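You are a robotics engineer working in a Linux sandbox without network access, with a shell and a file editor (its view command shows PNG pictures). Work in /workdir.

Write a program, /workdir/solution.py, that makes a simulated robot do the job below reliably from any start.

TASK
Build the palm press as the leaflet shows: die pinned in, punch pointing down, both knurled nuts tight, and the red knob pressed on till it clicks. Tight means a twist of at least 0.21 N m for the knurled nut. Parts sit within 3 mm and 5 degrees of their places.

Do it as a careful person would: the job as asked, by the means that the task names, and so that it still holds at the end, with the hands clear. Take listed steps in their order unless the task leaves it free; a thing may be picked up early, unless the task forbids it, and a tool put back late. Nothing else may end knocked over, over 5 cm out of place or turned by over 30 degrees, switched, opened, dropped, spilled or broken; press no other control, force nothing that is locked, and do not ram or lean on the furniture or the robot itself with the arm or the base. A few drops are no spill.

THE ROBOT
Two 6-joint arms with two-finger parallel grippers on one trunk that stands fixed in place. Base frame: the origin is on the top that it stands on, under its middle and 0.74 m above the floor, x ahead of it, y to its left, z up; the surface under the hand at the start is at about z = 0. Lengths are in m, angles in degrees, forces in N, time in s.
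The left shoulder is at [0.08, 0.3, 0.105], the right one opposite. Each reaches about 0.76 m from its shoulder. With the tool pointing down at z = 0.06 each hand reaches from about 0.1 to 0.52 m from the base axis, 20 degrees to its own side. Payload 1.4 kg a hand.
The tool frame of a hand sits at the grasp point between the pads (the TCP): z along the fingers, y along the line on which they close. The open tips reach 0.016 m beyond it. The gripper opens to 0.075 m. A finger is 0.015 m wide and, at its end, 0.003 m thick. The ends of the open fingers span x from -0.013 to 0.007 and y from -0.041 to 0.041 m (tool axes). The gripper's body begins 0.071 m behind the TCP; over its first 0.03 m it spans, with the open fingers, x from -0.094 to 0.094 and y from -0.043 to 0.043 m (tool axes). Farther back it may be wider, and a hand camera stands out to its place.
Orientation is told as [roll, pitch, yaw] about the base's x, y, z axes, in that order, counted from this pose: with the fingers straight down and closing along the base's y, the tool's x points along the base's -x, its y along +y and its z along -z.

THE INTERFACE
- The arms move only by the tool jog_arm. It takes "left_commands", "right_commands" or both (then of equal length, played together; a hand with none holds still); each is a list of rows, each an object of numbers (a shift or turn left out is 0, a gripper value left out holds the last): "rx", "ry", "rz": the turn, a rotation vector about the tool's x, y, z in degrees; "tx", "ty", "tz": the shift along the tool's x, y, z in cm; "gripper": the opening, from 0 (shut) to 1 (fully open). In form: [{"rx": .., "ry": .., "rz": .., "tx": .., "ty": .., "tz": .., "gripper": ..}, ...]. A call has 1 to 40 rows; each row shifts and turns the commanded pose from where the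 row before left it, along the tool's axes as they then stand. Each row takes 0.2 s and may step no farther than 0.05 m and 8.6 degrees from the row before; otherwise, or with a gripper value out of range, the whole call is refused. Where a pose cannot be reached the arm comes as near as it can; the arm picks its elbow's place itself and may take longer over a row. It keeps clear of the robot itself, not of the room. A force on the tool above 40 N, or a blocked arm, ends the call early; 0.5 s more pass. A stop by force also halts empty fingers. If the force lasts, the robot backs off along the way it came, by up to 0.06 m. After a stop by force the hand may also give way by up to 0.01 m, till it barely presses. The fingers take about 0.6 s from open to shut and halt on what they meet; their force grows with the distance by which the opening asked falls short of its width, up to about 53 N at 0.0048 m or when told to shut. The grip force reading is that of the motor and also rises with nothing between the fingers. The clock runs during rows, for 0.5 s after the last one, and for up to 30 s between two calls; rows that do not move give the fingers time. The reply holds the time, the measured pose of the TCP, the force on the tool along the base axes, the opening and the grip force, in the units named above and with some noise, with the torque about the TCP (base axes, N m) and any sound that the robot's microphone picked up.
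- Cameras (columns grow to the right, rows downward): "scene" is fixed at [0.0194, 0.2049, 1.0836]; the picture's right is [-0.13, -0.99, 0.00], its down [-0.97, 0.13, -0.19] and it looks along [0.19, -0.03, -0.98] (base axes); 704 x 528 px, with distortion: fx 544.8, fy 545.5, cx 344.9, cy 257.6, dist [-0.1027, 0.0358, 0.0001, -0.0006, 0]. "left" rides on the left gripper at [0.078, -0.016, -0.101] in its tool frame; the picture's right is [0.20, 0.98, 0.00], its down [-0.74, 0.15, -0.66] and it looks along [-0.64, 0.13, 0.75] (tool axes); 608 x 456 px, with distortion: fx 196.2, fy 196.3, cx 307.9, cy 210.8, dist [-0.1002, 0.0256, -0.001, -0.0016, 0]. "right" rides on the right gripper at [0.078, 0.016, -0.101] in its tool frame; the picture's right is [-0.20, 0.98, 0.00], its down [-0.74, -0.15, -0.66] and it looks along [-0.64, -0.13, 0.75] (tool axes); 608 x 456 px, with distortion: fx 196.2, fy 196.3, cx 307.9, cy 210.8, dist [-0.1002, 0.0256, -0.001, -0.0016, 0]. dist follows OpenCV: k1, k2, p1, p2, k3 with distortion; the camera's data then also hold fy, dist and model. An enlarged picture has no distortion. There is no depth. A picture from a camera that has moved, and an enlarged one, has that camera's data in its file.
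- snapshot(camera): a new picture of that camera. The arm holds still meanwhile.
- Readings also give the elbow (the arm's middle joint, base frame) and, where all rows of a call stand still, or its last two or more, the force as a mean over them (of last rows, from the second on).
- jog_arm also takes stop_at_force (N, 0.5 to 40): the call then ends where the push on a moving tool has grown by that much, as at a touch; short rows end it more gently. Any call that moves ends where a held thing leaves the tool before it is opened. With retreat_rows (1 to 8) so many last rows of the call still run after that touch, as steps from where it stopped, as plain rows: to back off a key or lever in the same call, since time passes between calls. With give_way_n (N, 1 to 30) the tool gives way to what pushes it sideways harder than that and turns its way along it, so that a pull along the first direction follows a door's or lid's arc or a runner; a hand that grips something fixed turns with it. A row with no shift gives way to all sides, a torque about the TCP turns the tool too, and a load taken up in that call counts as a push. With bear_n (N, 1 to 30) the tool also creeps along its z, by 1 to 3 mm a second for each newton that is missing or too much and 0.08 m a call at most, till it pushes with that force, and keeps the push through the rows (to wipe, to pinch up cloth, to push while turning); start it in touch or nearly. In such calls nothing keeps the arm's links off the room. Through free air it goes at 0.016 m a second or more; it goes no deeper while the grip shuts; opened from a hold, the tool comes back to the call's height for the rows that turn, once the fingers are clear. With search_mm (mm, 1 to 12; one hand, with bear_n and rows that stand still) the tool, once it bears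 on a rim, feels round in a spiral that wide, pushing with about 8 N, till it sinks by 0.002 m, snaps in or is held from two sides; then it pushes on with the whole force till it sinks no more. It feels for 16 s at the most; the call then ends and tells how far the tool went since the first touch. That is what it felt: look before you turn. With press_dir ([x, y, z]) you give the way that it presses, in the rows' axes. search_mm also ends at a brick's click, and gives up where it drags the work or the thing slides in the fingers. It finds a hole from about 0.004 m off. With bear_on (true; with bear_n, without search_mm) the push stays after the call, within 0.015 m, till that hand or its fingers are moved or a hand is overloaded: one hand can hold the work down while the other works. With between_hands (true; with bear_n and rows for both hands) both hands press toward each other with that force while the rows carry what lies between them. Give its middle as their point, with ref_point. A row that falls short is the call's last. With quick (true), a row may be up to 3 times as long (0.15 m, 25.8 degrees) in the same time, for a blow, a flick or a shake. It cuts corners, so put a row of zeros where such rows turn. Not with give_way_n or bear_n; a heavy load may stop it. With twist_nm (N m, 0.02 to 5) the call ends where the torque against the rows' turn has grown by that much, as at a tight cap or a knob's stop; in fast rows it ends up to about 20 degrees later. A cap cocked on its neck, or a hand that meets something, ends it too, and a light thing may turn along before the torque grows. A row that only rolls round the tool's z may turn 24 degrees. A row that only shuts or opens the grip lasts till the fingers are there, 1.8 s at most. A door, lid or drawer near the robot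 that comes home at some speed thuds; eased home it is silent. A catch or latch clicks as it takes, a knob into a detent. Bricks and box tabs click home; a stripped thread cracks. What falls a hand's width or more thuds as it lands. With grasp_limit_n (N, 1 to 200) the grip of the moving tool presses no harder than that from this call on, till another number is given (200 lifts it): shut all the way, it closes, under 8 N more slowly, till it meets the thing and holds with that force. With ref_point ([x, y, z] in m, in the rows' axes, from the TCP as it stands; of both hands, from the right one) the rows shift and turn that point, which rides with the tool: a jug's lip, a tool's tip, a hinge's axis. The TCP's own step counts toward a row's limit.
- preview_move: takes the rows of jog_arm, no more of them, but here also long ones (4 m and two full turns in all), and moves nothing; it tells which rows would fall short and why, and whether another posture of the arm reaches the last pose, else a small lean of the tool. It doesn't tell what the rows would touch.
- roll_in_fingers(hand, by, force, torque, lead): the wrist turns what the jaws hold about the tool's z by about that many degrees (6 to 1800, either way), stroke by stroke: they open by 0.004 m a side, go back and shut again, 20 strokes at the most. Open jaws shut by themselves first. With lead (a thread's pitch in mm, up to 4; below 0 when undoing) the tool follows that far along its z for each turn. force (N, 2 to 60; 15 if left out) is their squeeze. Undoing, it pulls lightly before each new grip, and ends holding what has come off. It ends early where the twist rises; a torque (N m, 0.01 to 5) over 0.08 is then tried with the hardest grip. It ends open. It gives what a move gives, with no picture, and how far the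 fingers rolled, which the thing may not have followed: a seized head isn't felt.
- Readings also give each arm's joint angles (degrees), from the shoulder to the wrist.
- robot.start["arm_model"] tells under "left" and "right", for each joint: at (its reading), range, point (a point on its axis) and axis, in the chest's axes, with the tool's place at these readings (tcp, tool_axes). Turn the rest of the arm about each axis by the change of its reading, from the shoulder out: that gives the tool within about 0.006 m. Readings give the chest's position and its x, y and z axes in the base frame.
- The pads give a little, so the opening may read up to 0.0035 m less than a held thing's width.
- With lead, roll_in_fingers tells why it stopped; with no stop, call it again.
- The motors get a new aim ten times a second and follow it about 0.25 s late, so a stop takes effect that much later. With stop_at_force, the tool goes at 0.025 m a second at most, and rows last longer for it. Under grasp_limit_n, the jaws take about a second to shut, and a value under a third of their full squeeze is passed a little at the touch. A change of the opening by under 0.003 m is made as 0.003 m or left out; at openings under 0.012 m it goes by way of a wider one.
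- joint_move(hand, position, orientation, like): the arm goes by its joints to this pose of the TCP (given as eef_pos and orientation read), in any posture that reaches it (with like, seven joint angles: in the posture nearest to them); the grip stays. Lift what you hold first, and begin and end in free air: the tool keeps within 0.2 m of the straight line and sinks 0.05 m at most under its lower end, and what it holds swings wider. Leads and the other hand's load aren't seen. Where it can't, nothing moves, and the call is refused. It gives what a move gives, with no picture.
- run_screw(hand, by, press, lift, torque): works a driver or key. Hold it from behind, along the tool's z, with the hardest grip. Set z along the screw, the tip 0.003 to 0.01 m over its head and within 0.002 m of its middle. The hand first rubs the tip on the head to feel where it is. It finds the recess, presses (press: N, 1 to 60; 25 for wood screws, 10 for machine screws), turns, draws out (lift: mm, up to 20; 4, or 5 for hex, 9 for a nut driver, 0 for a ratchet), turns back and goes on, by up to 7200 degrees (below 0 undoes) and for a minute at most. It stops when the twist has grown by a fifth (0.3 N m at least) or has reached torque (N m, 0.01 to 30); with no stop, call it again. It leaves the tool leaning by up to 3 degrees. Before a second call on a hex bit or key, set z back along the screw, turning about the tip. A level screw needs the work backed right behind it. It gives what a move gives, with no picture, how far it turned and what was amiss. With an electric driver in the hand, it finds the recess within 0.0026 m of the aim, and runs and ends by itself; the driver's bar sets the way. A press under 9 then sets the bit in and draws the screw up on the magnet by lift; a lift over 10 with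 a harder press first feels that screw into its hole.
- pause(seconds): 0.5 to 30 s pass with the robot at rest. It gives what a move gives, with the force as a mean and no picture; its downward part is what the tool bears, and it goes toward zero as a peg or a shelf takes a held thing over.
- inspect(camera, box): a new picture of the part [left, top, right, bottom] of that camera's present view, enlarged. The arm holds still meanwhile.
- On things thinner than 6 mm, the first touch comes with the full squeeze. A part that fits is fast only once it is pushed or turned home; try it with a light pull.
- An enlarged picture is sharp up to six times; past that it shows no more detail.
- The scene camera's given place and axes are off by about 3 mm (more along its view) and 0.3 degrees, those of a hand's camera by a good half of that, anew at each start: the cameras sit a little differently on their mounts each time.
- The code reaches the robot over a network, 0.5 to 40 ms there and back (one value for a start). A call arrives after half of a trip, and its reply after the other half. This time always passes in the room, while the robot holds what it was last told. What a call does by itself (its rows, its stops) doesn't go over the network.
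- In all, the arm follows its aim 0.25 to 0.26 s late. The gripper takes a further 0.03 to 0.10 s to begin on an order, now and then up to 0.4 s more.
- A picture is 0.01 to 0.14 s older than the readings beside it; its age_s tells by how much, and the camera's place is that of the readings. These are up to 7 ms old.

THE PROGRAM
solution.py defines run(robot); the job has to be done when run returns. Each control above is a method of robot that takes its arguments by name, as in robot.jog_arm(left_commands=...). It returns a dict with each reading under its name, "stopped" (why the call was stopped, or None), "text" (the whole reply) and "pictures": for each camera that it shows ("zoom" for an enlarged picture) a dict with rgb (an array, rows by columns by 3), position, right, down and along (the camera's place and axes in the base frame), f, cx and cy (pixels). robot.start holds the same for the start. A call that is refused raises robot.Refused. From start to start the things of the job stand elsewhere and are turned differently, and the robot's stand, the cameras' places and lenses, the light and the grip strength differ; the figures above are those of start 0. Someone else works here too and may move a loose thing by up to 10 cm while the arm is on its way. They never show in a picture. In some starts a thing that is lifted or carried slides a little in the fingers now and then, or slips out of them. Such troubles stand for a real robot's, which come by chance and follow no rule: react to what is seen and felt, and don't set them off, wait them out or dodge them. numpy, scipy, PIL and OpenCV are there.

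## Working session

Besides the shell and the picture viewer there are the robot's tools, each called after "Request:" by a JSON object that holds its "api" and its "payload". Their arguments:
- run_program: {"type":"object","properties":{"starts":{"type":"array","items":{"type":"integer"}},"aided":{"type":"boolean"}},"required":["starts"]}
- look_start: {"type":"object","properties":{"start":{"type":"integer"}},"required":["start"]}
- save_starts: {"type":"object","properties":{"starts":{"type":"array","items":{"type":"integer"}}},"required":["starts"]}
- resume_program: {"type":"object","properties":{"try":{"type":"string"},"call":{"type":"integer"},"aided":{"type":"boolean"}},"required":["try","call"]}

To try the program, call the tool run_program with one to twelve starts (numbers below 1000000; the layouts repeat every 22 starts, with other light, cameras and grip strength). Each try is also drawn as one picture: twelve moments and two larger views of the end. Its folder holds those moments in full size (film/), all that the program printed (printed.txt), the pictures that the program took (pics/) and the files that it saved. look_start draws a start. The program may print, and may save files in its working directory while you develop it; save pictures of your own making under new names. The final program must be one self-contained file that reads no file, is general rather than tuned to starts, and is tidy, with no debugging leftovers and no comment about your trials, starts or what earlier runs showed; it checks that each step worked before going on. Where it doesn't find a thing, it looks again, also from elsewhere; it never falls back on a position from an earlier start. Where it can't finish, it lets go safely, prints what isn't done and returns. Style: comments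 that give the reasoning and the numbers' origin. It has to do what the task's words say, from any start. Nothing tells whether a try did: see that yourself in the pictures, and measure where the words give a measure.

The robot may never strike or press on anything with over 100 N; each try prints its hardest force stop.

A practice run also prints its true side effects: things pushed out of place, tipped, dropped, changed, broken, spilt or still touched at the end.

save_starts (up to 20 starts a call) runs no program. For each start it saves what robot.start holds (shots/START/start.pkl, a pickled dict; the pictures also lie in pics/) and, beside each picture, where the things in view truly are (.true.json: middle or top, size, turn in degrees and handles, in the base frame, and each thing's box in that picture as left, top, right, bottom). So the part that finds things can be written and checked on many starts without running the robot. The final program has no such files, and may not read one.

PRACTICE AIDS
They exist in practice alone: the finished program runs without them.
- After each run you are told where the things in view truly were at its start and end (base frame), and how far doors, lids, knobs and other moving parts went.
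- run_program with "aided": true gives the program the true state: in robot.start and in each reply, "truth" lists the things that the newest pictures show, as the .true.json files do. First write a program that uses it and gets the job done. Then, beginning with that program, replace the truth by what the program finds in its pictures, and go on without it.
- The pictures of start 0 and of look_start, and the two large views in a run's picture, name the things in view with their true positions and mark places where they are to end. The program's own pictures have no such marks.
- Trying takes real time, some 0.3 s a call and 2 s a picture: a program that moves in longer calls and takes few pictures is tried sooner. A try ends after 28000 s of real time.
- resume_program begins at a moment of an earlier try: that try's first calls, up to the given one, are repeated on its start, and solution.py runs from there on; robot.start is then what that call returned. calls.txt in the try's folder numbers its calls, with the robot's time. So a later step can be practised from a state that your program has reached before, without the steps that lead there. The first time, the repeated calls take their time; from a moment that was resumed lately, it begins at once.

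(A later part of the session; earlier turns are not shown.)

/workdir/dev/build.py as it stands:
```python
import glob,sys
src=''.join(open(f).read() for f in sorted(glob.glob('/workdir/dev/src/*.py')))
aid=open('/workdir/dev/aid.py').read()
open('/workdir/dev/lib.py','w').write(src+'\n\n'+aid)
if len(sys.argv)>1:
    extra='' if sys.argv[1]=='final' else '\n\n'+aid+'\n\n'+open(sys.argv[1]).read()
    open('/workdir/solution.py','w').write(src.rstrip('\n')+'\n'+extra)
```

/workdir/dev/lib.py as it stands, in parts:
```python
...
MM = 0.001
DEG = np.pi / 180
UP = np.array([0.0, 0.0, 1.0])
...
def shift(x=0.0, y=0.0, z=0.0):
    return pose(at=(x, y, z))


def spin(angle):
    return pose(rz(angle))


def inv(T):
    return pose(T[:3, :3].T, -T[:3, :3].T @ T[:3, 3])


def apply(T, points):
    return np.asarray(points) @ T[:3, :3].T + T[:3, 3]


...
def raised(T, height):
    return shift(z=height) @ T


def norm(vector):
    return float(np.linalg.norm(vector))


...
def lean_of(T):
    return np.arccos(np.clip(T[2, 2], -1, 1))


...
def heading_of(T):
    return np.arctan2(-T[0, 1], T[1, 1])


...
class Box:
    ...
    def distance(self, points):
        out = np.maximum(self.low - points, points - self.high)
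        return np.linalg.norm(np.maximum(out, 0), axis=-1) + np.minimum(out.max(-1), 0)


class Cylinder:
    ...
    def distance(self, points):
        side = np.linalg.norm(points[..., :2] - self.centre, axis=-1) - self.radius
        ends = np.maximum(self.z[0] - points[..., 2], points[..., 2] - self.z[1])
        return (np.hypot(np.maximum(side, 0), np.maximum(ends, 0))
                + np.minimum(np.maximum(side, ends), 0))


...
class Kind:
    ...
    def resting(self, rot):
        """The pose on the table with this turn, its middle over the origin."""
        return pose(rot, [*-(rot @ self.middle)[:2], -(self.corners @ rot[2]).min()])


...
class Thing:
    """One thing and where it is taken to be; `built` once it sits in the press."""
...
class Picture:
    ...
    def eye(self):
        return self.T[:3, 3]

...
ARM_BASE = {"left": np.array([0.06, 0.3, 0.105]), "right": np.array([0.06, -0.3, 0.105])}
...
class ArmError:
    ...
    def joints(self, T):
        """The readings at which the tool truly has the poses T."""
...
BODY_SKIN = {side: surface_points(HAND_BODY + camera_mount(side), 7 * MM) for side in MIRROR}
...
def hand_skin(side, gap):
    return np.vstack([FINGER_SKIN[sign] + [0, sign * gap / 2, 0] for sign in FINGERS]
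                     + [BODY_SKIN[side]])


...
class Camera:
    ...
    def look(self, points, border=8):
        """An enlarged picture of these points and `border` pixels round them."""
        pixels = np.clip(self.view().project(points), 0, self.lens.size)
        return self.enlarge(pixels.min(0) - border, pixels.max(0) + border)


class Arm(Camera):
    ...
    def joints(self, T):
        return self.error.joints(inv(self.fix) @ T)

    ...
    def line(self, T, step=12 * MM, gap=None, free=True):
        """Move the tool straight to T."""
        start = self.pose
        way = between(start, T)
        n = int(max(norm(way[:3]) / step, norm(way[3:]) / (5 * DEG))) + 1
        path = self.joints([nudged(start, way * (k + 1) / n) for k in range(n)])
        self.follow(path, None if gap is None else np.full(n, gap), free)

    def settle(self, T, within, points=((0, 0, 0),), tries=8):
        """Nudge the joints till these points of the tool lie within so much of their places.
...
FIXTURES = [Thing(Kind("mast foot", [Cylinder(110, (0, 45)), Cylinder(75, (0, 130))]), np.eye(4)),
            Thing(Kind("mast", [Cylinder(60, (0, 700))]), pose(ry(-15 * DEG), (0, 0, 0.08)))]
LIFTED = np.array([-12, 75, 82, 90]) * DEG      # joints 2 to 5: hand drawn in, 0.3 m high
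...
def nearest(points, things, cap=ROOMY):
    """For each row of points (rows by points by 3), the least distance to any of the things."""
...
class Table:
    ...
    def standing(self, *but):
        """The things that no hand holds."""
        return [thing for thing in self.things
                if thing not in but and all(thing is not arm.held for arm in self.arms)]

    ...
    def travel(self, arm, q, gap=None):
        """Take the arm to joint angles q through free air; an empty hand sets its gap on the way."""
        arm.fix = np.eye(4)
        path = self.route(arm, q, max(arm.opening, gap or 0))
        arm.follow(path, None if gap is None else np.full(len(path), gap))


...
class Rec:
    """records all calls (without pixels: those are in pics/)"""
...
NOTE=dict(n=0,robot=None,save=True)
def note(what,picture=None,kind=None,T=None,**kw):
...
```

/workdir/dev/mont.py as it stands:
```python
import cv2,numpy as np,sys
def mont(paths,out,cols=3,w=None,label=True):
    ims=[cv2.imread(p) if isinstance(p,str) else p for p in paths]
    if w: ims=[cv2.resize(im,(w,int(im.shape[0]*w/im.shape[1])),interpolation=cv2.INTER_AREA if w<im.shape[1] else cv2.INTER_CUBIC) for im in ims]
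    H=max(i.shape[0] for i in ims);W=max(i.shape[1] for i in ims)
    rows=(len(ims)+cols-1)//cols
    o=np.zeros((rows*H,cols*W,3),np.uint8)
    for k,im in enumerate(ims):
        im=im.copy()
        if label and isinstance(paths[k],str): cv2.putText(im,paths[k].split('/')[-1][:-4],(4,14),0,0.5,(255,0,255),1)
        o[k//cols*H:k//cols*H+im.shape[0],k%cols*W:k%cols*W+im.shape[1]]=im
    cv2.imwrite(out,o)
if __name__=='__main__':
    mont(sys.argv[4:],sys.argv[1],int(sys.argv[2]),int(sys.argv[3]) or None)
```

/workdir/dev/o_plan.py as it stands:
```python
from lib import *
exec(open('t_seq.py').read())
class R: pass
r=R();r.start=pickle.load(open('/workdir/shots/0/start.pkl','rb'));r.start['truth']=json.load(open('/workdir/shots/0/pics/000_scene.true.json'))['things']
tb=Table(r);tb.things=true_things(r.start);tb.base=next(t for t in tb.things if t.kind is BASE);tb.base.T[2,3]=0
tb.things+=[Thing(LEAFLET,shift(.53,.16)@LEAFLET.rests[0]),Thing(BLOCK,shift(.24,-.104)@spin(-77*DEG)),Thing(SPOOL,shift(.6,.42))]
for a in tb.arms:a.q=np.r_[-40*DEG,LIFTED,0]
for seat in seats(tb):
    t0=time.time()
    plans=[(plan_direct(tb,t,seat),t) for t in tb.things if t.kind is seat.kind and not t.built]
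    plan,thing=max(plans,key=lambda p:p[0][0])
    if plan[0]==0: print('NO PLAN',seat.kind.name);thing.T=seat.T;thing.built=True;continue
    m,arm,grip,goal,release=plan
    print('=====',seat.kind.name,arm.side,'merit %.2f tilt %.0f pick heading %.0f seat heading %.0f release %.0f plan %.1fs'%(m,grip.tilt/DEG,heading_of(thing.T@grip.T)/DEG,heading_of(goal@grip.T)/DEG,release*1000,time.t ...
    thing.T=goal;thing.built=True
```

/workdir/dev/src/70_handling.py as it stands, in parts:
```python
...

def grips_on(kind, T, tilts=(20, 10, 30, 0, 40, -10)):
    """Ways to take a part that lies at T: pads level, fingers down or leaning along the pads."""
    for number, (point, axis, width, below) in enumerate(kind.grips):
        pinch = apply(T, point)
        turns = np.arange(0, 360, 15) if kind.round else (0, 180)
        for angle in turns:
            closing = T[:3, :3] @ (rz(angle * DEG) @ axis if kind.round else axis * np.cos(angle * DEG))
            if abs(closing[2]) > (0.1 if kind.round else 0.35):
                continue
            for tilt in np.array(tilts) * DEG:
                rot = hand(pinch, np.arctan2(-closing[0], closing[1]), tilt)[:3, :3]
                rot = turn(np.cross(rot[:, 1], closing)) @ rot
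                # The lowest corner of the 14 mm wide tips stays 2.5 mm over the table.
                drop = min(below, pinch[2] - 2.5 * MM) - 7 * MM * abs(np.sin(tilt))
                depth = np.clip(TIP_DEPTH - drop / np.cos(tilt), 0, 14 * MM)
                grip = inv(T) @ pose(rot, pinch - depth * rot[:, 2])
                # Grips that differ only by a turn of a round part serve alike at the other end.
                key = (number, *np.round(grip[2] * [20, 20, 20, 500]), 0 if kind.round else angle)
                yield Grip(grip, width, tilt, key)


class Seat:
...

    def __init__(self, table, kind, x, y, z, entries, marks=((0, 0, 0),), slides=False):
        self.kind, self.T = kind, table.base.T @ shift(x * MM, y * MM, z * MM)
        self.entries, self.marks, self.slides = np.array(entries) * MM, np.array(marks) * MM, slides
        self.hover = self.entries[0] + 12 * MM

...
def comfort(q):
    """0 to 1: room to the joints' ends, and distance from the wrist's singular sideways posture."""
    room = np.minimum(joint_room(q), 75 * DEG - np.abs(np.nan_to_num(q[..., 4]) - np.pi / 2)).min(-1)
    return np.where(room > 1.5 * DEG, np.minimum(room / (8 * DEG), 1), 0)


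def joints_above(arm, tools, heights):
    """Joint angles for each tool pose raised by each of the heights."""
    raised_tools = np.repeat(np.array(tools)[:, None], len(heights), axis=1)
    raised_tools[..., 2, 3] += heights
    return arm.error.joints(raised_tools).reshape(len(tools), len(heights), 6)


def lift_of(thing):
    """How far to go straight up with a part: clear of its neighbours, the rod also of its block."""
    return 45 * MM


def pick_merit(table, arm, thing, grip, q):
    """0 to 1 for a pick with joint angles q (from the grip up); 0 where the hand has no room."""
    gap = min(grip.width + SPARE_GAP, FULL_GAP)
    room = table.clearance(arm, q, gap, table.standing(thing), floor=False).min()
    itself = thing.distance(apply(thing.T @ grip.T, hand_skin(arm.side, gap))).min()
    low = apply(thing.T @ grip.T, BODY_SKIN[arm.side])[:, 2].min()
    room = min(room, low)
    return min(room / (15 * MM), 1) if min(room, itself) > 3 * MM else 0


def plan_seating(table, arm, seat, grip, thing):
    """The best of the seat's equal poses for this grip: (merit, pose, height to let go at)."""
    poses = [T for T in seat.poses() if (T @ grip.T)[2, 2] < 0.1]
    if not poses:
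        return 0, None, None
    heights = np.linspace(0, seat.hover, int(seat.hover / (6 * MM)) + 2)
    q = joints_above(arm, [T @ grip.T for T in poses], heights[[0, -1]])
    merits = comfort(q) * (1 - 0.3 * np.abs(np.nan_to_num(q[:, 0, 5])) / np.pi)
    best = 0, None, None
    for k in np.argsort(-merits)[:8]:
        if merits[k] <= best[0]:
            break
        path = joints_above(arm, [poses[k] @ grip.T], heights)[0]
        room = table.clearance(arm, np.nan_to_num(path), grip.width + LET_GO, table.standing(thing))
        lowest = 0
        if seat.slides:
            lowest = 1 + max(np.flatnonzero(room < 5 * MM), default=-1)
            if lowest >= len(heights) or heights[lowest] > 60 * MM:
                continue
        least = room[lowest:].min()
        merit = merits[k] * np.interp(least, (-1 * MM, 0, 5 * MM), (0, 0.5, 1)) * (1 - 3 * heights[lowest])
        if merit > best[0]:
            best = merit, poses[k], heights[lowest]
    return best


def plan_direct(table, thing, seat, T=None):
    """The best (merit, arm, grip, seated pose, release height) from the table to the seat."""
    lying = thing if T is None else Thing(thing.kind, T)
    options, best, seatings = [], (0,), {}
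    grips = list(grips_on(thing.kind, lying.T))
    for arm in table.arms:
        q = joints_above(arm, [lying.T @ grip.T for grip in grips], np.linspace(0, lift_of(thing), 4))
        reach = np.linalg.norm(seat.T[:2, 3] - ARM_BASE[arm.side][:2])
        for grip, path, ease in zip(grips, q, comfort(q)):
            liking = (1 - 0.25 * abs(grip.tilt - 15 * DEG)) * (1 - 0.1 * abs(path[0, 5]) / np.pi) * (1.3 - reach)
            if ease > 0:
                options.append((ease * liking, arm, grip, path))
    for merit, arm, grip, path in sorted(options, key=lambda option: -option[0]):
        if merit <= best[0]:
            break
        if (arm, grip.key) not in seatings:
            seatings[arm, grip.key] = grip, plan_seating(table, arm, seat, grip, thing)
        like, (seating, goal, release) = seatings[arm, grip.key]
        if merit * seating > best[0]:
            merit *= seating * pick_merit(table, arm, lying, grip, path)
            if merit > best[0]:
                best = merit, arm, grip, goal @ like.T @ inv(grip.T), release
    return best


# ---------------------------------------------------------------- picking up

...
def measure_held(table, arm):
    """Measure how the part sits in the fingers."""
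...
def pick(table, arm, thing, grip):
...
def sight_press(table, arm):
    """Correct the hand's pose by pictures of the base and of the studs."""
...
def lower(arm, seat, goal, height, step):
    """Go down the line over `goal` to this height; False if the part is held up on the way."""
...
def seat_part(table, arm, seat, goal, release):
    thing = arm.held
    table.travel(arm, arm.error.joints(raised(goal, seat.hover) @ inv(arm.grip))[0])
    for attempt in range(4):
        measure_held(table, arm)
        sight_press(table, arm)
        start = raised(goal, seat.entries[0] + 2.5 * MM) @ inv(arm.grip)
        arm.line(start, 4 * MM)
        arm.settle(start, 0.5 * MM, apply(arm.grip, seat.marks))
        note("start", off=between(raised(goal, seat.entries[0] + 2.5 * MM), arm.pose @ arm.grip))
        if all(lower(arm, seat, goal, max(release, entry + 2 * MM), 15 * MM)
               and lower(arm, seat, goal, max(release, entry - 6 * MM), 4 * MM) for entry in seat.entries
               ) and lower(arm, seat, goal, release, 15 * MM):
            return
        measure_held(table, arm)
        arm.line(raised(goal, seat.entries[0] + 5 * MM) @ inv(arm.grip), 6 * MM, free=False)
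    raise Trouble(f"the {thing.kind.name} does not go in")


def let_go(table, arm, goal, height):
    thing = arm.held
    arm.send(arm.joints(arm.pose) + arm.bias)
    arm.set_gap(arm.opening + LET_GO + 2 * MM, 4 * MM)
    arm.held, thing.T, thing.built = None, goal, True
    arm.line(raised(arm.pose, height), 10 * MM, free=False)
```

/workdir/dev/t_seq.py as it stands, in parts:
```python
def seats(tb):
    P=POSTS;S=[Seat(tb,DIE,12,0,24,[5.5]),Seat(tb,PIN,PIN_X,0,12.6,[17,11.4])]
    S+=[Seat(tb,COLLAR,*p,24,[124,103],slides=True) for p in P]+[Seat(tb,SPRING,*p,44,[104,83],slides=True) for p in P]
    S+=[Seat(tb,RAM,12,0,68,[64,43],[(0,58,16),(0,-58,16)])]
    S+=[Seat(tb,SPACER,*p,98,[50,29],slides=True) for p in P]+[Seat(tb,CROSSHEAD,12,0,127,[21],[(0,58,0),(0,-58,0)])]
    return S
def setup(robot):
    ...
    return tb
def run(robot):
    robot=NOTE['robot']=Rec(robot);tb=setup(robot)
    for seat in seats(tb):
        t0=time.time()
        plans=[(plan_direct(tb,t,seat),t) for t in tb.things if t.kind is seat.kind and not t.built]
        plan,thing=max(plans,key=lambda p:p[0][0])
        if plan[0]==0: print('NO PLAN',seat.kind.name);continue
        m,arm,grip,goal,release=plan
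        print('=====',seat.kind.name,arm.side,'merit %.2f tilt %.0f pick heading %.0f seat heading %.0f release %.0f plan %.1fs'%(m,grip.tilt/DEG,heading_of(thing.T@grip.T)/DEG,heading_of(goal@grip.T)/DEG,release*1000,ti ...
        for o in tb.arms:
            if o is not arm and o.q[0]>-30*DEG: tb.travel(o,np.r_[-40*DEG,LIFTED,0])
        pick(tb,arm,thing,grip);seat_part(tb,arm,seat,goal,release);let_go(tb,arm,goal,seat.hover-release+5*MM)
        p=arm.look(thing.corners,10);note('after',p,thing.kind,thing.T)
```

```bash
cd /workdir/dev; python3 - <<'E'
s=open('src/70_handling.py').read()
a=s.index("def plan_direct");b=s.index("# ---------------------------------------------------------------- picking up")
s=s[:a]+'''def reachable_grips(table, thing, T, tilts):
    """(merit, arm, grip, joint path) for each grip on the part at T that an arm reaches; best first."""
    options, grips = [], list(grips_on(thing.kind, T, tilts))
    for arm in table.arms if grips else ():
        q = joints_above(arm, [T @ grip.T for grip in grips], np.linspace(0, lift_of(thing), 4))
        for grip, path, ease in zip(grips, q, comfort(q)):
            if ease > 0:
                # Grips near 15 degrees give the camera its best view of the part in the fingers.
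                liking = (1 - 0.25 * abs(grip.tilt - 15 * DEG)) * (1 - 0.1 * abs(path[0, 5]) / np.pi)
                options.append((ease * liking, arm, grip, path))
    return sorted(options, key=lambda option: -option[0])


class Plan:
    """Which arm takes a part by which grip, the pose it goes to, and how far over it it is let go."""

    def __init__(self, merit=0.0, arm=None, grip=None, goal=None, release=0.0):
        self.merit, self.arm, self.grip, self.goal, self.release = merit, arm, grip, goal, release


def plan_direct(table, thing, T, seat, seatings):
    """The best way from pose T on the table straight to the seat; `seatings` saves work between calls."""
    best = Plan()
    for merit, arm, grip, path in reachable_grips(table, thing, T, (20, 10, 30, 0, 40, -10)):
        if merit <= best.merit:
            break
        if (arm, grip.key) not in seatings:
            seatings[arm, grip.key] = grip, plan_seating(table, arm, seat, grip, thing)
        like, (seating, goal, release) = seatings[arm, grip.key]
        if merit * seating > best.merit:
            merit *= seating * pick_merit(table, arm, thing, T, grip, path)
            if merit > best.merit:
                best = Plan(merit, arm, grip, goal @ like.T @ inv(grip.T), release)
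    return best


def free_spots(table, thing):
    """Places on the table with room for the part and a hand, well apart, the roomiest first."""
    spots = np.mgrid[0.14:0.43:0.02, -0.5:0.51:0.02, 0.01:0.02].reshape(3, -1).T
    room = nearest(spots[:, None], table.standing(thing) + FIXTURES, 0.2) - thing.kind.radius
    out = np.min([np.linalg.norm(spots[:, :2] - foot[:2], axis=1) for foot in ARM_BASE.values()], axis=0)
    merit = np.minimum(room, 0.06) - 0.3 * np.abs(out - 0.28) - 0.03 * np.abs(spots[:, 1])
    chosen = []
    for k in np.argsort(-merit):
        if room[k] > 10 * MM and all(norm(spots[k] - other) > 0.06 for other in chosen):
            chosen.append(spots[k])
    return chosen[:12]


def ways_to_set_down(kind, T, grip):
    """Resting poses over the origin that a turn about the closing axis brings the part into."""
    closing = grip.T[:3, 1]
    for rest, alike in itertools.product(kind.rests, kind.alike):
        ups = [(rest @ alike)[2, :3]]
        if kind.round:
            ups = [np.cross(closing, UP) * side * norm(ups[0][:2]) + ups[0][2] * UP for side in (1, -1)]
        for up in ups:
            if abs(up @ closing) < 0.1:
                rot = Rotation.align_vectors([UP], [T[:3, :3] @ up])[0].as_matrix() @ T[:3, :3]
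                yield kind.resting(rot)


def plan_relay(table, thing, seat, seatings):
    """A place and pose on the table from which the part can be seated, or else stands more upright."""
    kind, spots, best, tried = thing.kind, free_spots(table, thing), Plan(), {}

    def tipped(T):
        return min(lean_of(T @ alike) for alike in kind.alike)

    for merit, arm, grip, path in reachable_grips(table, thing, thing.T, range(-50, 51, 10)):
        if merit <= best.merit or len(tried) > 40:
            break
        merit *= pick_merit(table, arm, thing, thing.T, grip, path)
        poses = [shift(*spot[:2]) @ spin(yaw * DEG) @ rest
                 for rest in ways_to_set_down(kind, thing.T, grip)
                 if tipped(rest) < max(tipped(thing.T) - 45 * DEG, 5 * DEG) and (rest @ grip.T)[2, 2] < -0.5
                 for spot in spots for yaw in range(0, 360, 30)]
        if merit <= best.merit or not poses:
            continue
        q = joints_above(arm, [T @ grip.T for T in poses], np.linspace(0, lift_of(thing), 4))
        merits = merit * comfort(q) * np.linspace(1, 0.9, len(q))
        for k in np.argsort(-merits):
            if merits[k] <= best.merit or len(tried) > 40:
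                break
            value = merits[k] * pick_merit(table, arm, thing, poses[k], grip, q[k])
            if value > best.merit:
                name = tuple(np.round(poses[k][:3].ravel(), 2))
                if name not in tried:
                    tried[name] = plan_direct(table, thing, poses[k], seat, seatings).merit
                value *= max(min(tried[name] / 0.5, 1), 0.1 * (tipped(thing.T) > 45 * DEG))
                if value > best.merit:
                    best = Plan(value, arm, grip, poses[k])
                if value > 0.7 * merit:
                    break
    return best


'''+s[b:]
s=s.replace("def grips_on(kind, T, tilts=(20, 10, 30, 0, 40, -10)):","def grips_on(kind, T, tilts):")
s=s.replace("def pick_merit(table, arm, thing, grip, q):","def pick_merit(table, arm, thing, T, grip, q):")
s=s.replace('''    itself = thing.distance(apply(thing.T @ grip.T, hand_skin(arm.side, gap))).min()
    low = apply(thing.T @ grip.T, BODY_SKIN[arm.side])[:, 2].min()
    room = min(room, low)
    return min(room / (15 * MM), 1) if min(room, itself) > 3 * MM else 0
''','''    skin = apply(grip.T, hand_skin(arm.side, gap))
    itself = Thing(thing.kind, np.eye(4)).distance(skin).min()
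    room = min(room, apply(T @ grip.T, BODY_SKIN[arm.side])[:, 2].min())
    clear = min(room, itself) > 3 * MM and apply(T, skin)[:, 2].min() > 1.5 * MM
    return min(room / (15 * MM), 1) if clear else 0
''')
s=s.replace('''    merits = comfort(q) * (1 - 0.3 * np.abs(np.nan_to_num(q[:, 0, 5])) / np.pi)
''','''    # The nearer arm is the stiffer and the more exact one.
    merits = (comfort(q) * (1 - 0.3 * np.abs(np.nan_to_num(q[:, 0, 5])) / np.pi)
              * (1.25 - norm(seat.T[:2, 3] - ARM_BASE[arm.side][:2])))
''')
s+='''

def set_down(table, arm, goal):
    """Stand the held part on the table at about this pose, and measure where it stands."""
    thing = arm.held
    table.travel(arm, arm.error.joints(raised(goal, lift_of(thing)) @ inv(arm.grip))[0])
    measure_held(table, arm)
    above = raised(goal, 7 * MM) @ inv(arm.grip)
    arm.line(above, 6 * MM)
    arm.settle(above, 1 * MM)
    # The table's height is known to a few millimetres here, so feel for it.
    lower(arm, None, goal, -8 * MM, 3 * MM)
    let_go(table, arm, arm.pose @ arm.grip, lift_of(thing))
    thing.built = False
'''
open('src/70_handling.py','w').write(s)
s=open('t_seq.py').read()
a=s.index("def run(robot)")
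s=s[:a]+'''def choose(tb,seat):
    t0=time.time();cache={}
    loose=[t for t in tb.things if t.kind is seat.kind and not t.built]
    plan,thing=max(((plan_direct(tb,t,t.T,seat,cache),t) for t in loose),key=lambda p:p[0].merit);relay=False
    if plan.merit<.12:
        p2,t2=max(((plan_relay(tb,t,seat,cache),t) for t in loose),key=lambda p:p[0].merit)
        if p2.merit*.3>plan.merit: plan,thing,relay=p2,t2,True
    if plan.merit==0: print('NO PLAN',seat.kind.name,thing.middle);return None,thing,False
    print('=====','relay' if relay else 'seat',seat.kind.name,plan.arm.side,'merit %.2f tilt %.0f pick heading %.0f seat heading %.0f release %.0f plan %.1fs'%(plan.merit,plan.grip.tilt/DEG,heading_of(thing.T@plan.grip.T)/DEG,heading_of(plan.goal@plan.grip.T)/DEG,plan.release*1000,time.time()-t0),thing.middle,plan.goal[:2,3])
    return plan,thing,relay
def run(robot):
    robot=NOTE['robot']=Rec(robot);tb=setup(robot)
    for seat in seats(tb):
      for k in range(3):
        plan,thing,relay=choose(tb,seat)
        if plan is None: break
        arm=plan.arm
        for o in tb.arms:
            if o is not arm and o.q[0]>-30*DEG: tb.travel(o,np.r_[-40*DEG,LIFTED,0])
        pick(tb,arm,thing,plan.grip)
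        if relay: set_down(tb,arm,plan.goal);continue
        seat_part(tb,arm,seat,plan.goal,plan.release);let_go(tb,arm,plan.goal,seat.hover-plan.release+5*MM)
        p=arm.look(thing.corners,10);note('after',p,thing.kind,thing.T);break
'''
open('t_seq.py','w').write(s)
s=open('o_plan.py').read()
a=s.index("for seat in seats")
s=s[:a]+'''for seat in seats(tb):
  for k in range(3):
    plan,thing,relay=choose(tb,seat)
    if plan is None: thing.T=seat.T;thing.built=True;break
    thing.T=plan.goal;thing.built=not relay
    if not relay:break
'''
open('o_plan.py','w').write(s)
E
python3 build.py t_seq.py;python3 o_plan.py
```

```text
===== relay die left merit 0.96 tilt 10 pick heading 44 seat heading 104 release 0 plan 0.2s [0.21 0.49 0.01] [0.3  0.42]
===== seat die left merit 0.52 tilt 10 pick heading -76 seat heading -0 release 0 plan 0.1s [0.3  0.44 0.01] [0.3  0.08]
===== seat die pin left merit 0.66 tilt 30 pick heading -27 seat heading -45 release 0 plan 1.4s [ 0.37 -0.07  0.02] [0.26 0.08]
===== seat collar left merit 0.82 tilt 20 pick heading -62 seat heading -30 release 41 plan 1.3s [0.16 0.07 0.01] [0.3  0.14]
===== seat collar left merit 0.74 tilt 20 pick heading -0 seat heading -45 release 41 plan 1.1s [0.37 0.18 0.01] [0.3  0.02]
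===== seat spring left merit 0.84 tilt 30 pick heading -61 seat heading -30 release 12 plan 0.9s [0.26 0.21 0.02] [0.3  0.14]
===== seat spring left merit 0.16 tilt 40 pick heading -57 seat heading -45 release 6 plan 0.5s [0.49 0.4  0.02] [0.3  0.02]
===== relay ram plate left merit 0.65 tilt -30 pick heading -25 seat heading 125 release 0 plan 0.4s [0.2  0.3  0.02] [0.28 0.48]
===== seat ram plate left merit 0.79 tilt 20 pick heading 125 seat heading -90 release 0 plan 0.1s [0.28 0.48 0.02] [0.3  0.08]
===== seat spacer right merit 0.69 tilt 30 pick heading 7 seat heading 60 release 6 plan 0.9s [ 0.4  -0.28  0.01] [0.3  0.14]
===== seat spacer right merit 0.58 tilt 40 pick heading 121 seat heading 60 release 6 plan 1.0s [0.38 0.06 0.01] [0.3  0.02]
===== seat crosshead right merit 0.23 tilt 30 pick heading 84 seat heading 90 release 0 plan 0.1s [0.43 0.06 0.01] [0.3  0.08]
```

Request:
{"api": "run_program", "payload": {"starts": [0], "aided": true}}

```text
start 0: the program crashed; ended at 127 s after 71 calls; force stops 0; side effects: pp die is still touched; picture: runs/013_start0/film.png
truly, at the start (base frame, m): brass die middle [0.212, 0.49, 0.01], turned 134.0 degrees; red die pin middle [0.373, -0.069, 0.018], turned -87.0 degrees; ram plate middle [0.198, 0.298, 0.019], turned 155.0 degrees; green crosshead middle [0.432, 0.061, 0.006], turned -96.0 degrees; push rod middle [0.246, -0.13, 0.049], turned -77.0 degrees; brass collar middle [0.164, 0.068, 0.01], turned 163.0 degrees; yellow press spring middle [0.494, 0.399, 0.02], turned -162.0 degrees; white spacer middle [0.402, -0.275, 0.014], turned -38.0 degrees; brass collar middle [0.374, 0.182, 0.01], turned -120.0 degrees; yellow press spring middle [0.261, 0.212, 0.02], turned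 -46.0 degrees; white spacer middle [0.377, 0.061, 0.014], turned 76.0 degrees; red palm knob middle [0.383, -0.146, 0.015], turned 59.0 degrees; knurled nut middle [0.141, 0.139, 0.009], turned 172.0 degrees; knurled nut middle [0.149, -0.073, 0.009], turned 158.0 degrees; wooden rest middle [0.405, 0.29, 0.012], turned -90.0 degrees; press base middle [0.285, 0.08, 0.074], turned -90.0 degrees
truly, at the end (base frame, m): brass die middle [0.297, 0.439, 0.049], turned -166.0 degrees; red die pin middle [0.373, -0.069, 0.018], turned -87.0 degrees; ram plate middle [0.198, 0.298, 0.019], turned 155.0 degrees; green crosshead middle [0.432, 0.061, 0.006], turned -96.0 degrees; push rod middle [0.246, -0.13, 0.049], turned -77.0 degrees; brass collar middle [0.164, 0.068, 0.01], turned 163.0 degrees; yellow press spring middle [0.494, 0.399, 0.02], turned -162.0 degrees; white spacer middle [0.402, -0.275, 0.014], turned -38.0 degrees; brass collar middle [0.374, 0.182, 0.01], turned -120.0 degrees; yellow press spring middle [0.261, 0.212, 0.02], turned -46.0 degrees; white spacer middle [0.377, 0.061, 0.014], turned 76.0 degrees; red palm knob middle [0.383, -0.146, 0.015], turned 59.0 degrees; knurled nut middle [0.141, 0.139, 0.009], turned 172.0 degrees; knurled nut middle [0.149, -0.073, 0.009], turned 158.0 degrees; wooden rest middle [0.405, 0.29, 0.012], turned -90.0 degrees; press base middle [0.285, 0.08, 0.074], turned -90.0 degrees
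ag=0.82 off=[ 0.94 -1.22 -0.18 -0.11  0.12 -0.25]
35 cal  ag=0.80 off=[ 1.27 -0.09 -0.33  0.04  0.03 -0.08]
joints [-0.76 -0.45 -0.41 -3.21 -0.92  0.48] sag [0.88 0.04 3.47 2.72] foot [-18.29   1.48   0.69] [-0.34 -0.12] seat [ 2.3  -1.02 -1.94  0.1   0.01  0.05]
===== relay die left merit 0.96 tilt 10 pick heading 44 seat heading 104 release 0 plan 0.2s [0.21 0.49 0.01] [0.3  0.42]
38 lying#1 die merit=0.93 ag=0.82 moved=[ 1.9   2.29  0.89  1.04 -0.49  0.41]
40 lying#2 die merit=0.94 ag=0.80 moved=[ 0.29 -0.5  -0.14  0.11  0.03 -0.15]
46 shut  gap=44.0mm force=52.80 aim=[ 0.34  0.41 -0.76  0.08  0.08  0.  ] pulled=[ 0.02  0.19  0.21 -0.07 -0.07  0.08]
47 held#3 die ag=0.80 moved=[-0.14 -0.06  1.61 -0.1   0.    0.19] grip=[-12.61  -0.06  14.88]
50 held#4 die ag=0.87 moved=[-0.23  0.29 -0.27  0.18  0.24  0.01] grip=[-12.87   0.07  15.13]
52 lower  aim=3.5mm off=[-0.71  0.55  0.3   0.09  0.16  0.15] force=[0.1, 0.3, -0.9]
53 lower  aim=0.8mm off=[-0.25  0.21  1.79  0.01  0.04 -0.06] force=[2.4, 0.5, 2.5]
54 lower  aim=-0.4mm off=[-0.16  0.02  2.8   0.01  0.04 -0.06] force=[1.6, 1.8, 6.7]
===== seat die left merit 0.52 tilt 10 pick heading -76 seat heading 0 release 0 plan 0.1s [0.3  0.44 0.01] [0.3  0.08]
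59 lying#5 die merit=0.89 ag=0.88 moved=[-0.92 -1.21 -0.78 -0.02 -0.2  -0.66]
61 lying#6 die merit=0.90 ag=0.91 moved=[-0.13  1.62  0.04  0.1  -0.11  0.22]
69 shut  gap=44.0mm force=52.50 aim=[ 0.65  0.08  0.21 -0.01  0.07  0.09] pulled=[-0.12 -0.29  1.2   0.18 -0.36  0.06]
70 held#7 die ag=0.87 moved=[ 0.65 -0.3   0.59  0.   -0.15  0.01] grip=[14.61  0.   13.12]
Traceback (most recent call last):
  File "solution.py", line 1543, in run
    seat_part(tb,arm,seat,plan.goal,plan.release);let_go(tb,arm,plan.goal,seat.hover-plan.release+5*MM)
    ~~~~~~~~~^^^^^^^^^^^^^^^^^^^^^^^^^^^^^^^^^^^^
  File "solution.py", line 1397, in seat_part
    table.travel(arm, arm.error.joints(raised(goal, seat.hover) @ inv(arm.grip))[0])
    ~~~~~~~~~~~~^^^^^^^^^^^^^^^^^^^^^^^^^^^^^^^^^^^^^^^^^^^^^^^^^^^^^^^^^^^^^^^^^^^^
  File "solution.py", line 1029, in travel
    path = self.route(arm, q, max(arm.opening, gap or 0))
  File "solution.py", line 1024, in route
    raise Trouble(f"no free way for the {arm.side} arm")
<run_path>.Trouble: no free way for the left arm
```

```bash
cd /workdir/dev; wc -l src/*.py aid.py t_seq.py ../solution.py; python3 mont.py ../view/a.png 4 450 ../runs/013_start0/n/*.jpg
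```

```text
   106 src/10_geometry.py
   140 src/20_shapes.py
   106 src/25_things.py
   127 src/30_pictures.py
   100 src/35_colours.py
   136 src/40_arm.py
   215 src/45_hand.py
   112 src/50_table.py
    57 src/60_survey.py
   334 src/70_handling.py
    69 aid.py
    38 t_seq.py
  1544 ../solution.py
  3084 total
```

View /workdir/view/a.png

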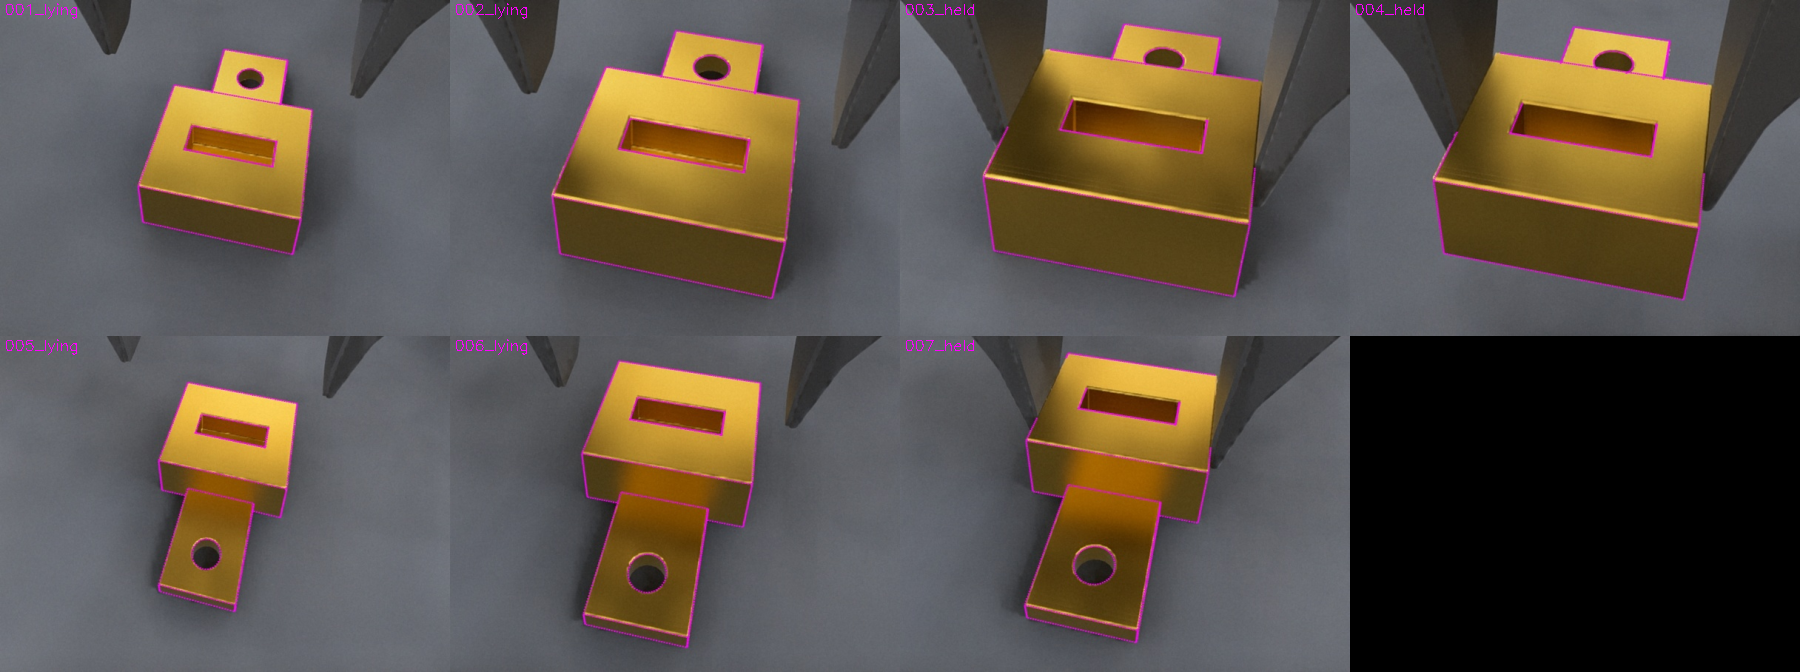

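```bash
cd /workdir/dev; python3 - <<'E'
s=open('src/70_handling.py').read()
s=s.replace("marks=((0, 0, 0),), slides=False):","marks=((0, 0, 0),), slides=False, hover=12):")
s=s.replace("self.hover = self.entries[0] + 12 * MM","self.hover = self.entries[0] + hover * MM")
s=s.replace('''    for attempt in range(4):
        measure_held(table, arm)
''','''    if seat.hover > seat.entries[0] + 20 * MM:
        measure_held(table, arm)
        sight_press(table, arm)
        arm.settle(raised(goal, seat.hover) @ inv(arm.grip), 1 * MM)
        arm.line(raised(goal, seat.entries[0] + 8 * MM) @ inv(arm.grip), 5 * MM)
    for attempt in range(4):
        measure_held(table, arm)
''')
open('src/70_handling.py','w').write(s)
s=open('t_seq.py').read()
s=s.replace("24,[5.5])","24,[5.5],[(-18,0,0),(18,0,0)],hover=85)").replace("[17,11.4])","[17,11.4],hover=75)")
open('t_seq.py','w').write(s)
E
python3 build.py t_seq.py;python3 o_plan.py | cut -c1-110
```

```text
===== relay die left merit 0.96 tilt 10 pick heading 44 seat heading 104 release 0 plan 0.2s [0.21 0.49 0.01] 
===== seat die left merit 0.52 tilt 10 pick heading -76 seat heading -0 release 0 plan 0.1s [0.3  0.44 0.01] [
===== seat die pin left merit 0.66 tilt 30 pick heading -27 seat heading -45 release 0 plan 1.4s [ 0.37 -0.07 
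===== seat collar left merit 0.82 tilt 20 pick heading -62 seat heading -30 release 41 plan 1.1s [0.16 0.07 0.
===== seat collar left merit 0.74 tilt 20 pick heading -0 seat heading -45 release 41 plan 1.0s [0.37 0.18 0.0
===== seat spring left merit 0.84 tilt 30 pick heading -61 seat heading -30 release 12 plan 0.8s [0.26 0.21 0.
===== seat spring left merit 0.16 tilt 40 pick heading -57 seat heading -45 release 6 plan 0.6s [0.49 0.4  0.0
===== relay ram plate left merit 0.65 tilt -30 pick heading -25 seat heading 125 release 0 plan 0.3s [0.2  0.3
===== seat ram plate left merit 0.79 tilt 20 pick heading 125 seat heading -90 release 0 plan 0.1s [0.28 0.48 
===== seat spacer right merit 0.69 tilt 30 pick heading 7 seat heading 60 release 6 plan 0.9s [ 0.4  -0.28  0.
===== seat spacer right merit 0.58 tilt 40 pick heading 121 seat heading 60 release 6 plan 1.0s [0.38 0.06 0.0
===== seat crosshead right merit 0.23 tilt 30 pick heading 84 seat heading 90 release 0 plan 0.1s [0.43 0.06 0
```

Request:
{"api": "run_program", "payload": {"starts": [0], "aided": true}}

```text
start 0: the program crashed; ended at 539 s after 379 calls; force stops 0; side effects: pp ram is still touched; picture: runs/014_start0/film.png
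truly, at the start (base frame, m): brass die middle [0.212, 0.49, 0.01], turned 134.0 degrees; red die pin middle [0.373, -0.069, 0.018], turned -87.0 degrees; ram plate middle [0.198, 0.298, 0.019], turned 155.0 degrees; green crosshead middle [0.432, 0.061, 0.006], turned -96.0 degrees; push rod middle [0.246, -0.13, 0.049], turned -77.0 degrees; brass collar middle [0.164, 0.068, 0.01], turned 163.0 degrees; yellow press spring middle [0.494, 0.399, 0.02], turned -162.0 degrees; white spacer middle [0.402, -0.275, 0.014], turned -38.0 degrees; brass collar middle [0.374, 0.182, 0.01], turned -120.0 degrees; yellow press spring middle [0.261, 0.212, 0.02], turned -46.0 degrees; white spacer middle [0.377, 0.061, 0.014], turned 76.0 degrees; red palm knob middle [0.383, -0.146, 0.015], turned 59.0 degrees; knurled nut middle [0.141, 0.139, 0.009], turned 172.0 degrees; knurled nut middle [0.149, -0.073, 0.009], turned 158.0 degrees; wooden rest middle [0.405, 0.29, 0.012], turned -90.0 degrees; press base middle [0.285, 0.08, 0.074], turned -90.0 degrees
truly, at the end (base frame, m): brass die middle [0.28, 0.079, 0.034], turned -90.0 degrees; red die pin middle [0.259, 0.08, 0.031], turned -121.0 degrees; ram plate middle [0.301, 0.081, 0.153], turned 90.0 degrees; green crosshead middle [0.432, 0.061, 0.006], turned -96.0 degrees; push rod middle [0.246, -0.13, 0.049], turned -77.0 degrees; brass collar middle [0.297, 0.138, 0.034], turned -165.0 degrees; yellow press spring middle [0.297, 0.022, 0.064], turned -150.0 degrees; white spacer middle [0.402, -0.275, 0.014], turned -38.0 degrees; brass collar middle [0.297, 0.022, 0.034], turned -168.0 degrees; yellow press spring middle [0.297, 0.138, 0.064], turned -15.0 degrees; white spacer middle [0.377, 0.061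, 0.014], turned 76.0 degrees; red palm knob middle [0.383, -0.146, 0.015], turned 59.0 degrees; knurled nut middle [0.141, 0.139, 0.009], turned 172.0 degrees; knurled nut middle [0.149, -0.073, 0.009], turned 158.0 degrees; press base middle [0.285, 0.08, 0.074], turned -90.0 degrees; pin block middle [0.24, -0.104, 0.011], turned -77.0 degrees
wer  aim=45.0mm off=[-1.02  0.78 -1.03  0.07  0.17 -0.13] force=[4.3, -2.6, 1.2]
352 lower  aim=40.0mm off=[-0.8   0.28  3.64 -0.13 -0.03  0.1 ] force=[3.4, -3.4, 3.7]
353 lower  aim=39.6mm off=[-0.7   0.14  3.86 -0.24 -0.22  0.04] force=[1.3, -1.5, 4.8]
354 held#71 ram plate ag=0.81 moved=[ 0.04 -0.15  0.17  0.01 -0.05 -0.  ] grip=[-0.89 -0.07 10.97]
356 held#72 ram plate ag=0.84 moved=[-0.01  0.   -0.02 -0.02  0.04  0.  ] grip=[-0.87 -0.07 10.99]
358 press#73 press base found=True ag=0.73 moved=[-1.88 -0.3  -0.37  0.03 -0.6   0.05]
358 press#74 press base found=True ag=0.73 moved=[-1.88 -0.3  -0.37  0.03 -0.6   0.05]
360 start  off=[-0.04 -0.29  0.52 -0.04 -0.02 -0.15]
361 lower  aim=63.0mm off=[ 0.02  0.3   1.45 -0.04  0.17  0.02] force=[1.9, -3.0, 0.7]
362 lower  aim=60.5mm off=[-0.27  0.33 -2.38  0.27  0.17 -0.18] force=[3.5, -2.2, 0.9]
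363 lower  aim=45.0mm off=[-0.78 -0.52 -0.92  0.18  0.25  0.1 ] force=[3.0, -3.2, 0.3]
364 lower  aim=40.1mm off=[-0.05 -0.21  3.84 -0.54 -0.41  0.23] force=[3.5, -3.4, 3.0]
365 lower  aim=39.9mm off=[-0.3  -0.2   3.18 -0.24 -0.62 -0.04] force=[-0.8, 0.8, 2.2]
366 held#75 ram plate ag=0.82 moved=[ 0.06 -0.13  0.14  0.05 -0.03 -0.  ] grip=[-1.04 -0.02 10.88]
368 held#76 ram plate ag=0.84 moved=[ 0.04 -0.01 -0.05 -0.04 -0.05 -0.  ] grip=[-1.03 -0.   10.93]
370 press#77 press base found=True ag=0.85 moved=[-2.08  0.48 -0.16 -0.11 -0.55 -0.01]
370 press#78 press base found=True ag=0.85 moved=[-2.08  0.48 -0.16 -0.11 -0.55 -0.01]
374 start  off=[ 0.29  0.13 -0.48  0.06  0.05  0.02]
375 lower  aim=62.0mm off=[-0.21 -0.67  2.03 -0.04 -0.15 -0.05] force=[3.9, -3.3, 1.5]
376 lower  aim=60.1mm off=[ 0.13 -0.44  3.64 -0.35 -0.43 -0.1 ] force=[3.3, -4.0, 3.9]
377 lower  aim=59.7mm off=[ 0.48 -0.06  3.58 -0.56 -0.52  0.02] force=[1.3, -1.8, 5.3]
378 held#79 ram plate ag=0.84 moved=[-0.   -0.08  0.05  0.02  0.09  0.01] grip=[-1.12  0.02 10.9 ]
Traceback (most recent call last):
  File "solution.py", line 1548, in run
    seat_part(tb,arm,seat,plan.goal,plan.release);let_go(tb,arm,plan.goal,seat.hover-plan.release+5*MM)
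    ~~~~~~~~~^^^^^^^^^^^^^^^^^^^^^^^^^^^^^^^^^^^^
  File "solution.py", line 1416, in seat_part
    raise Trouble(f"the {thing.kind.name} does not go in")
<run_path>.Trouble: the ram plate does not go in
```

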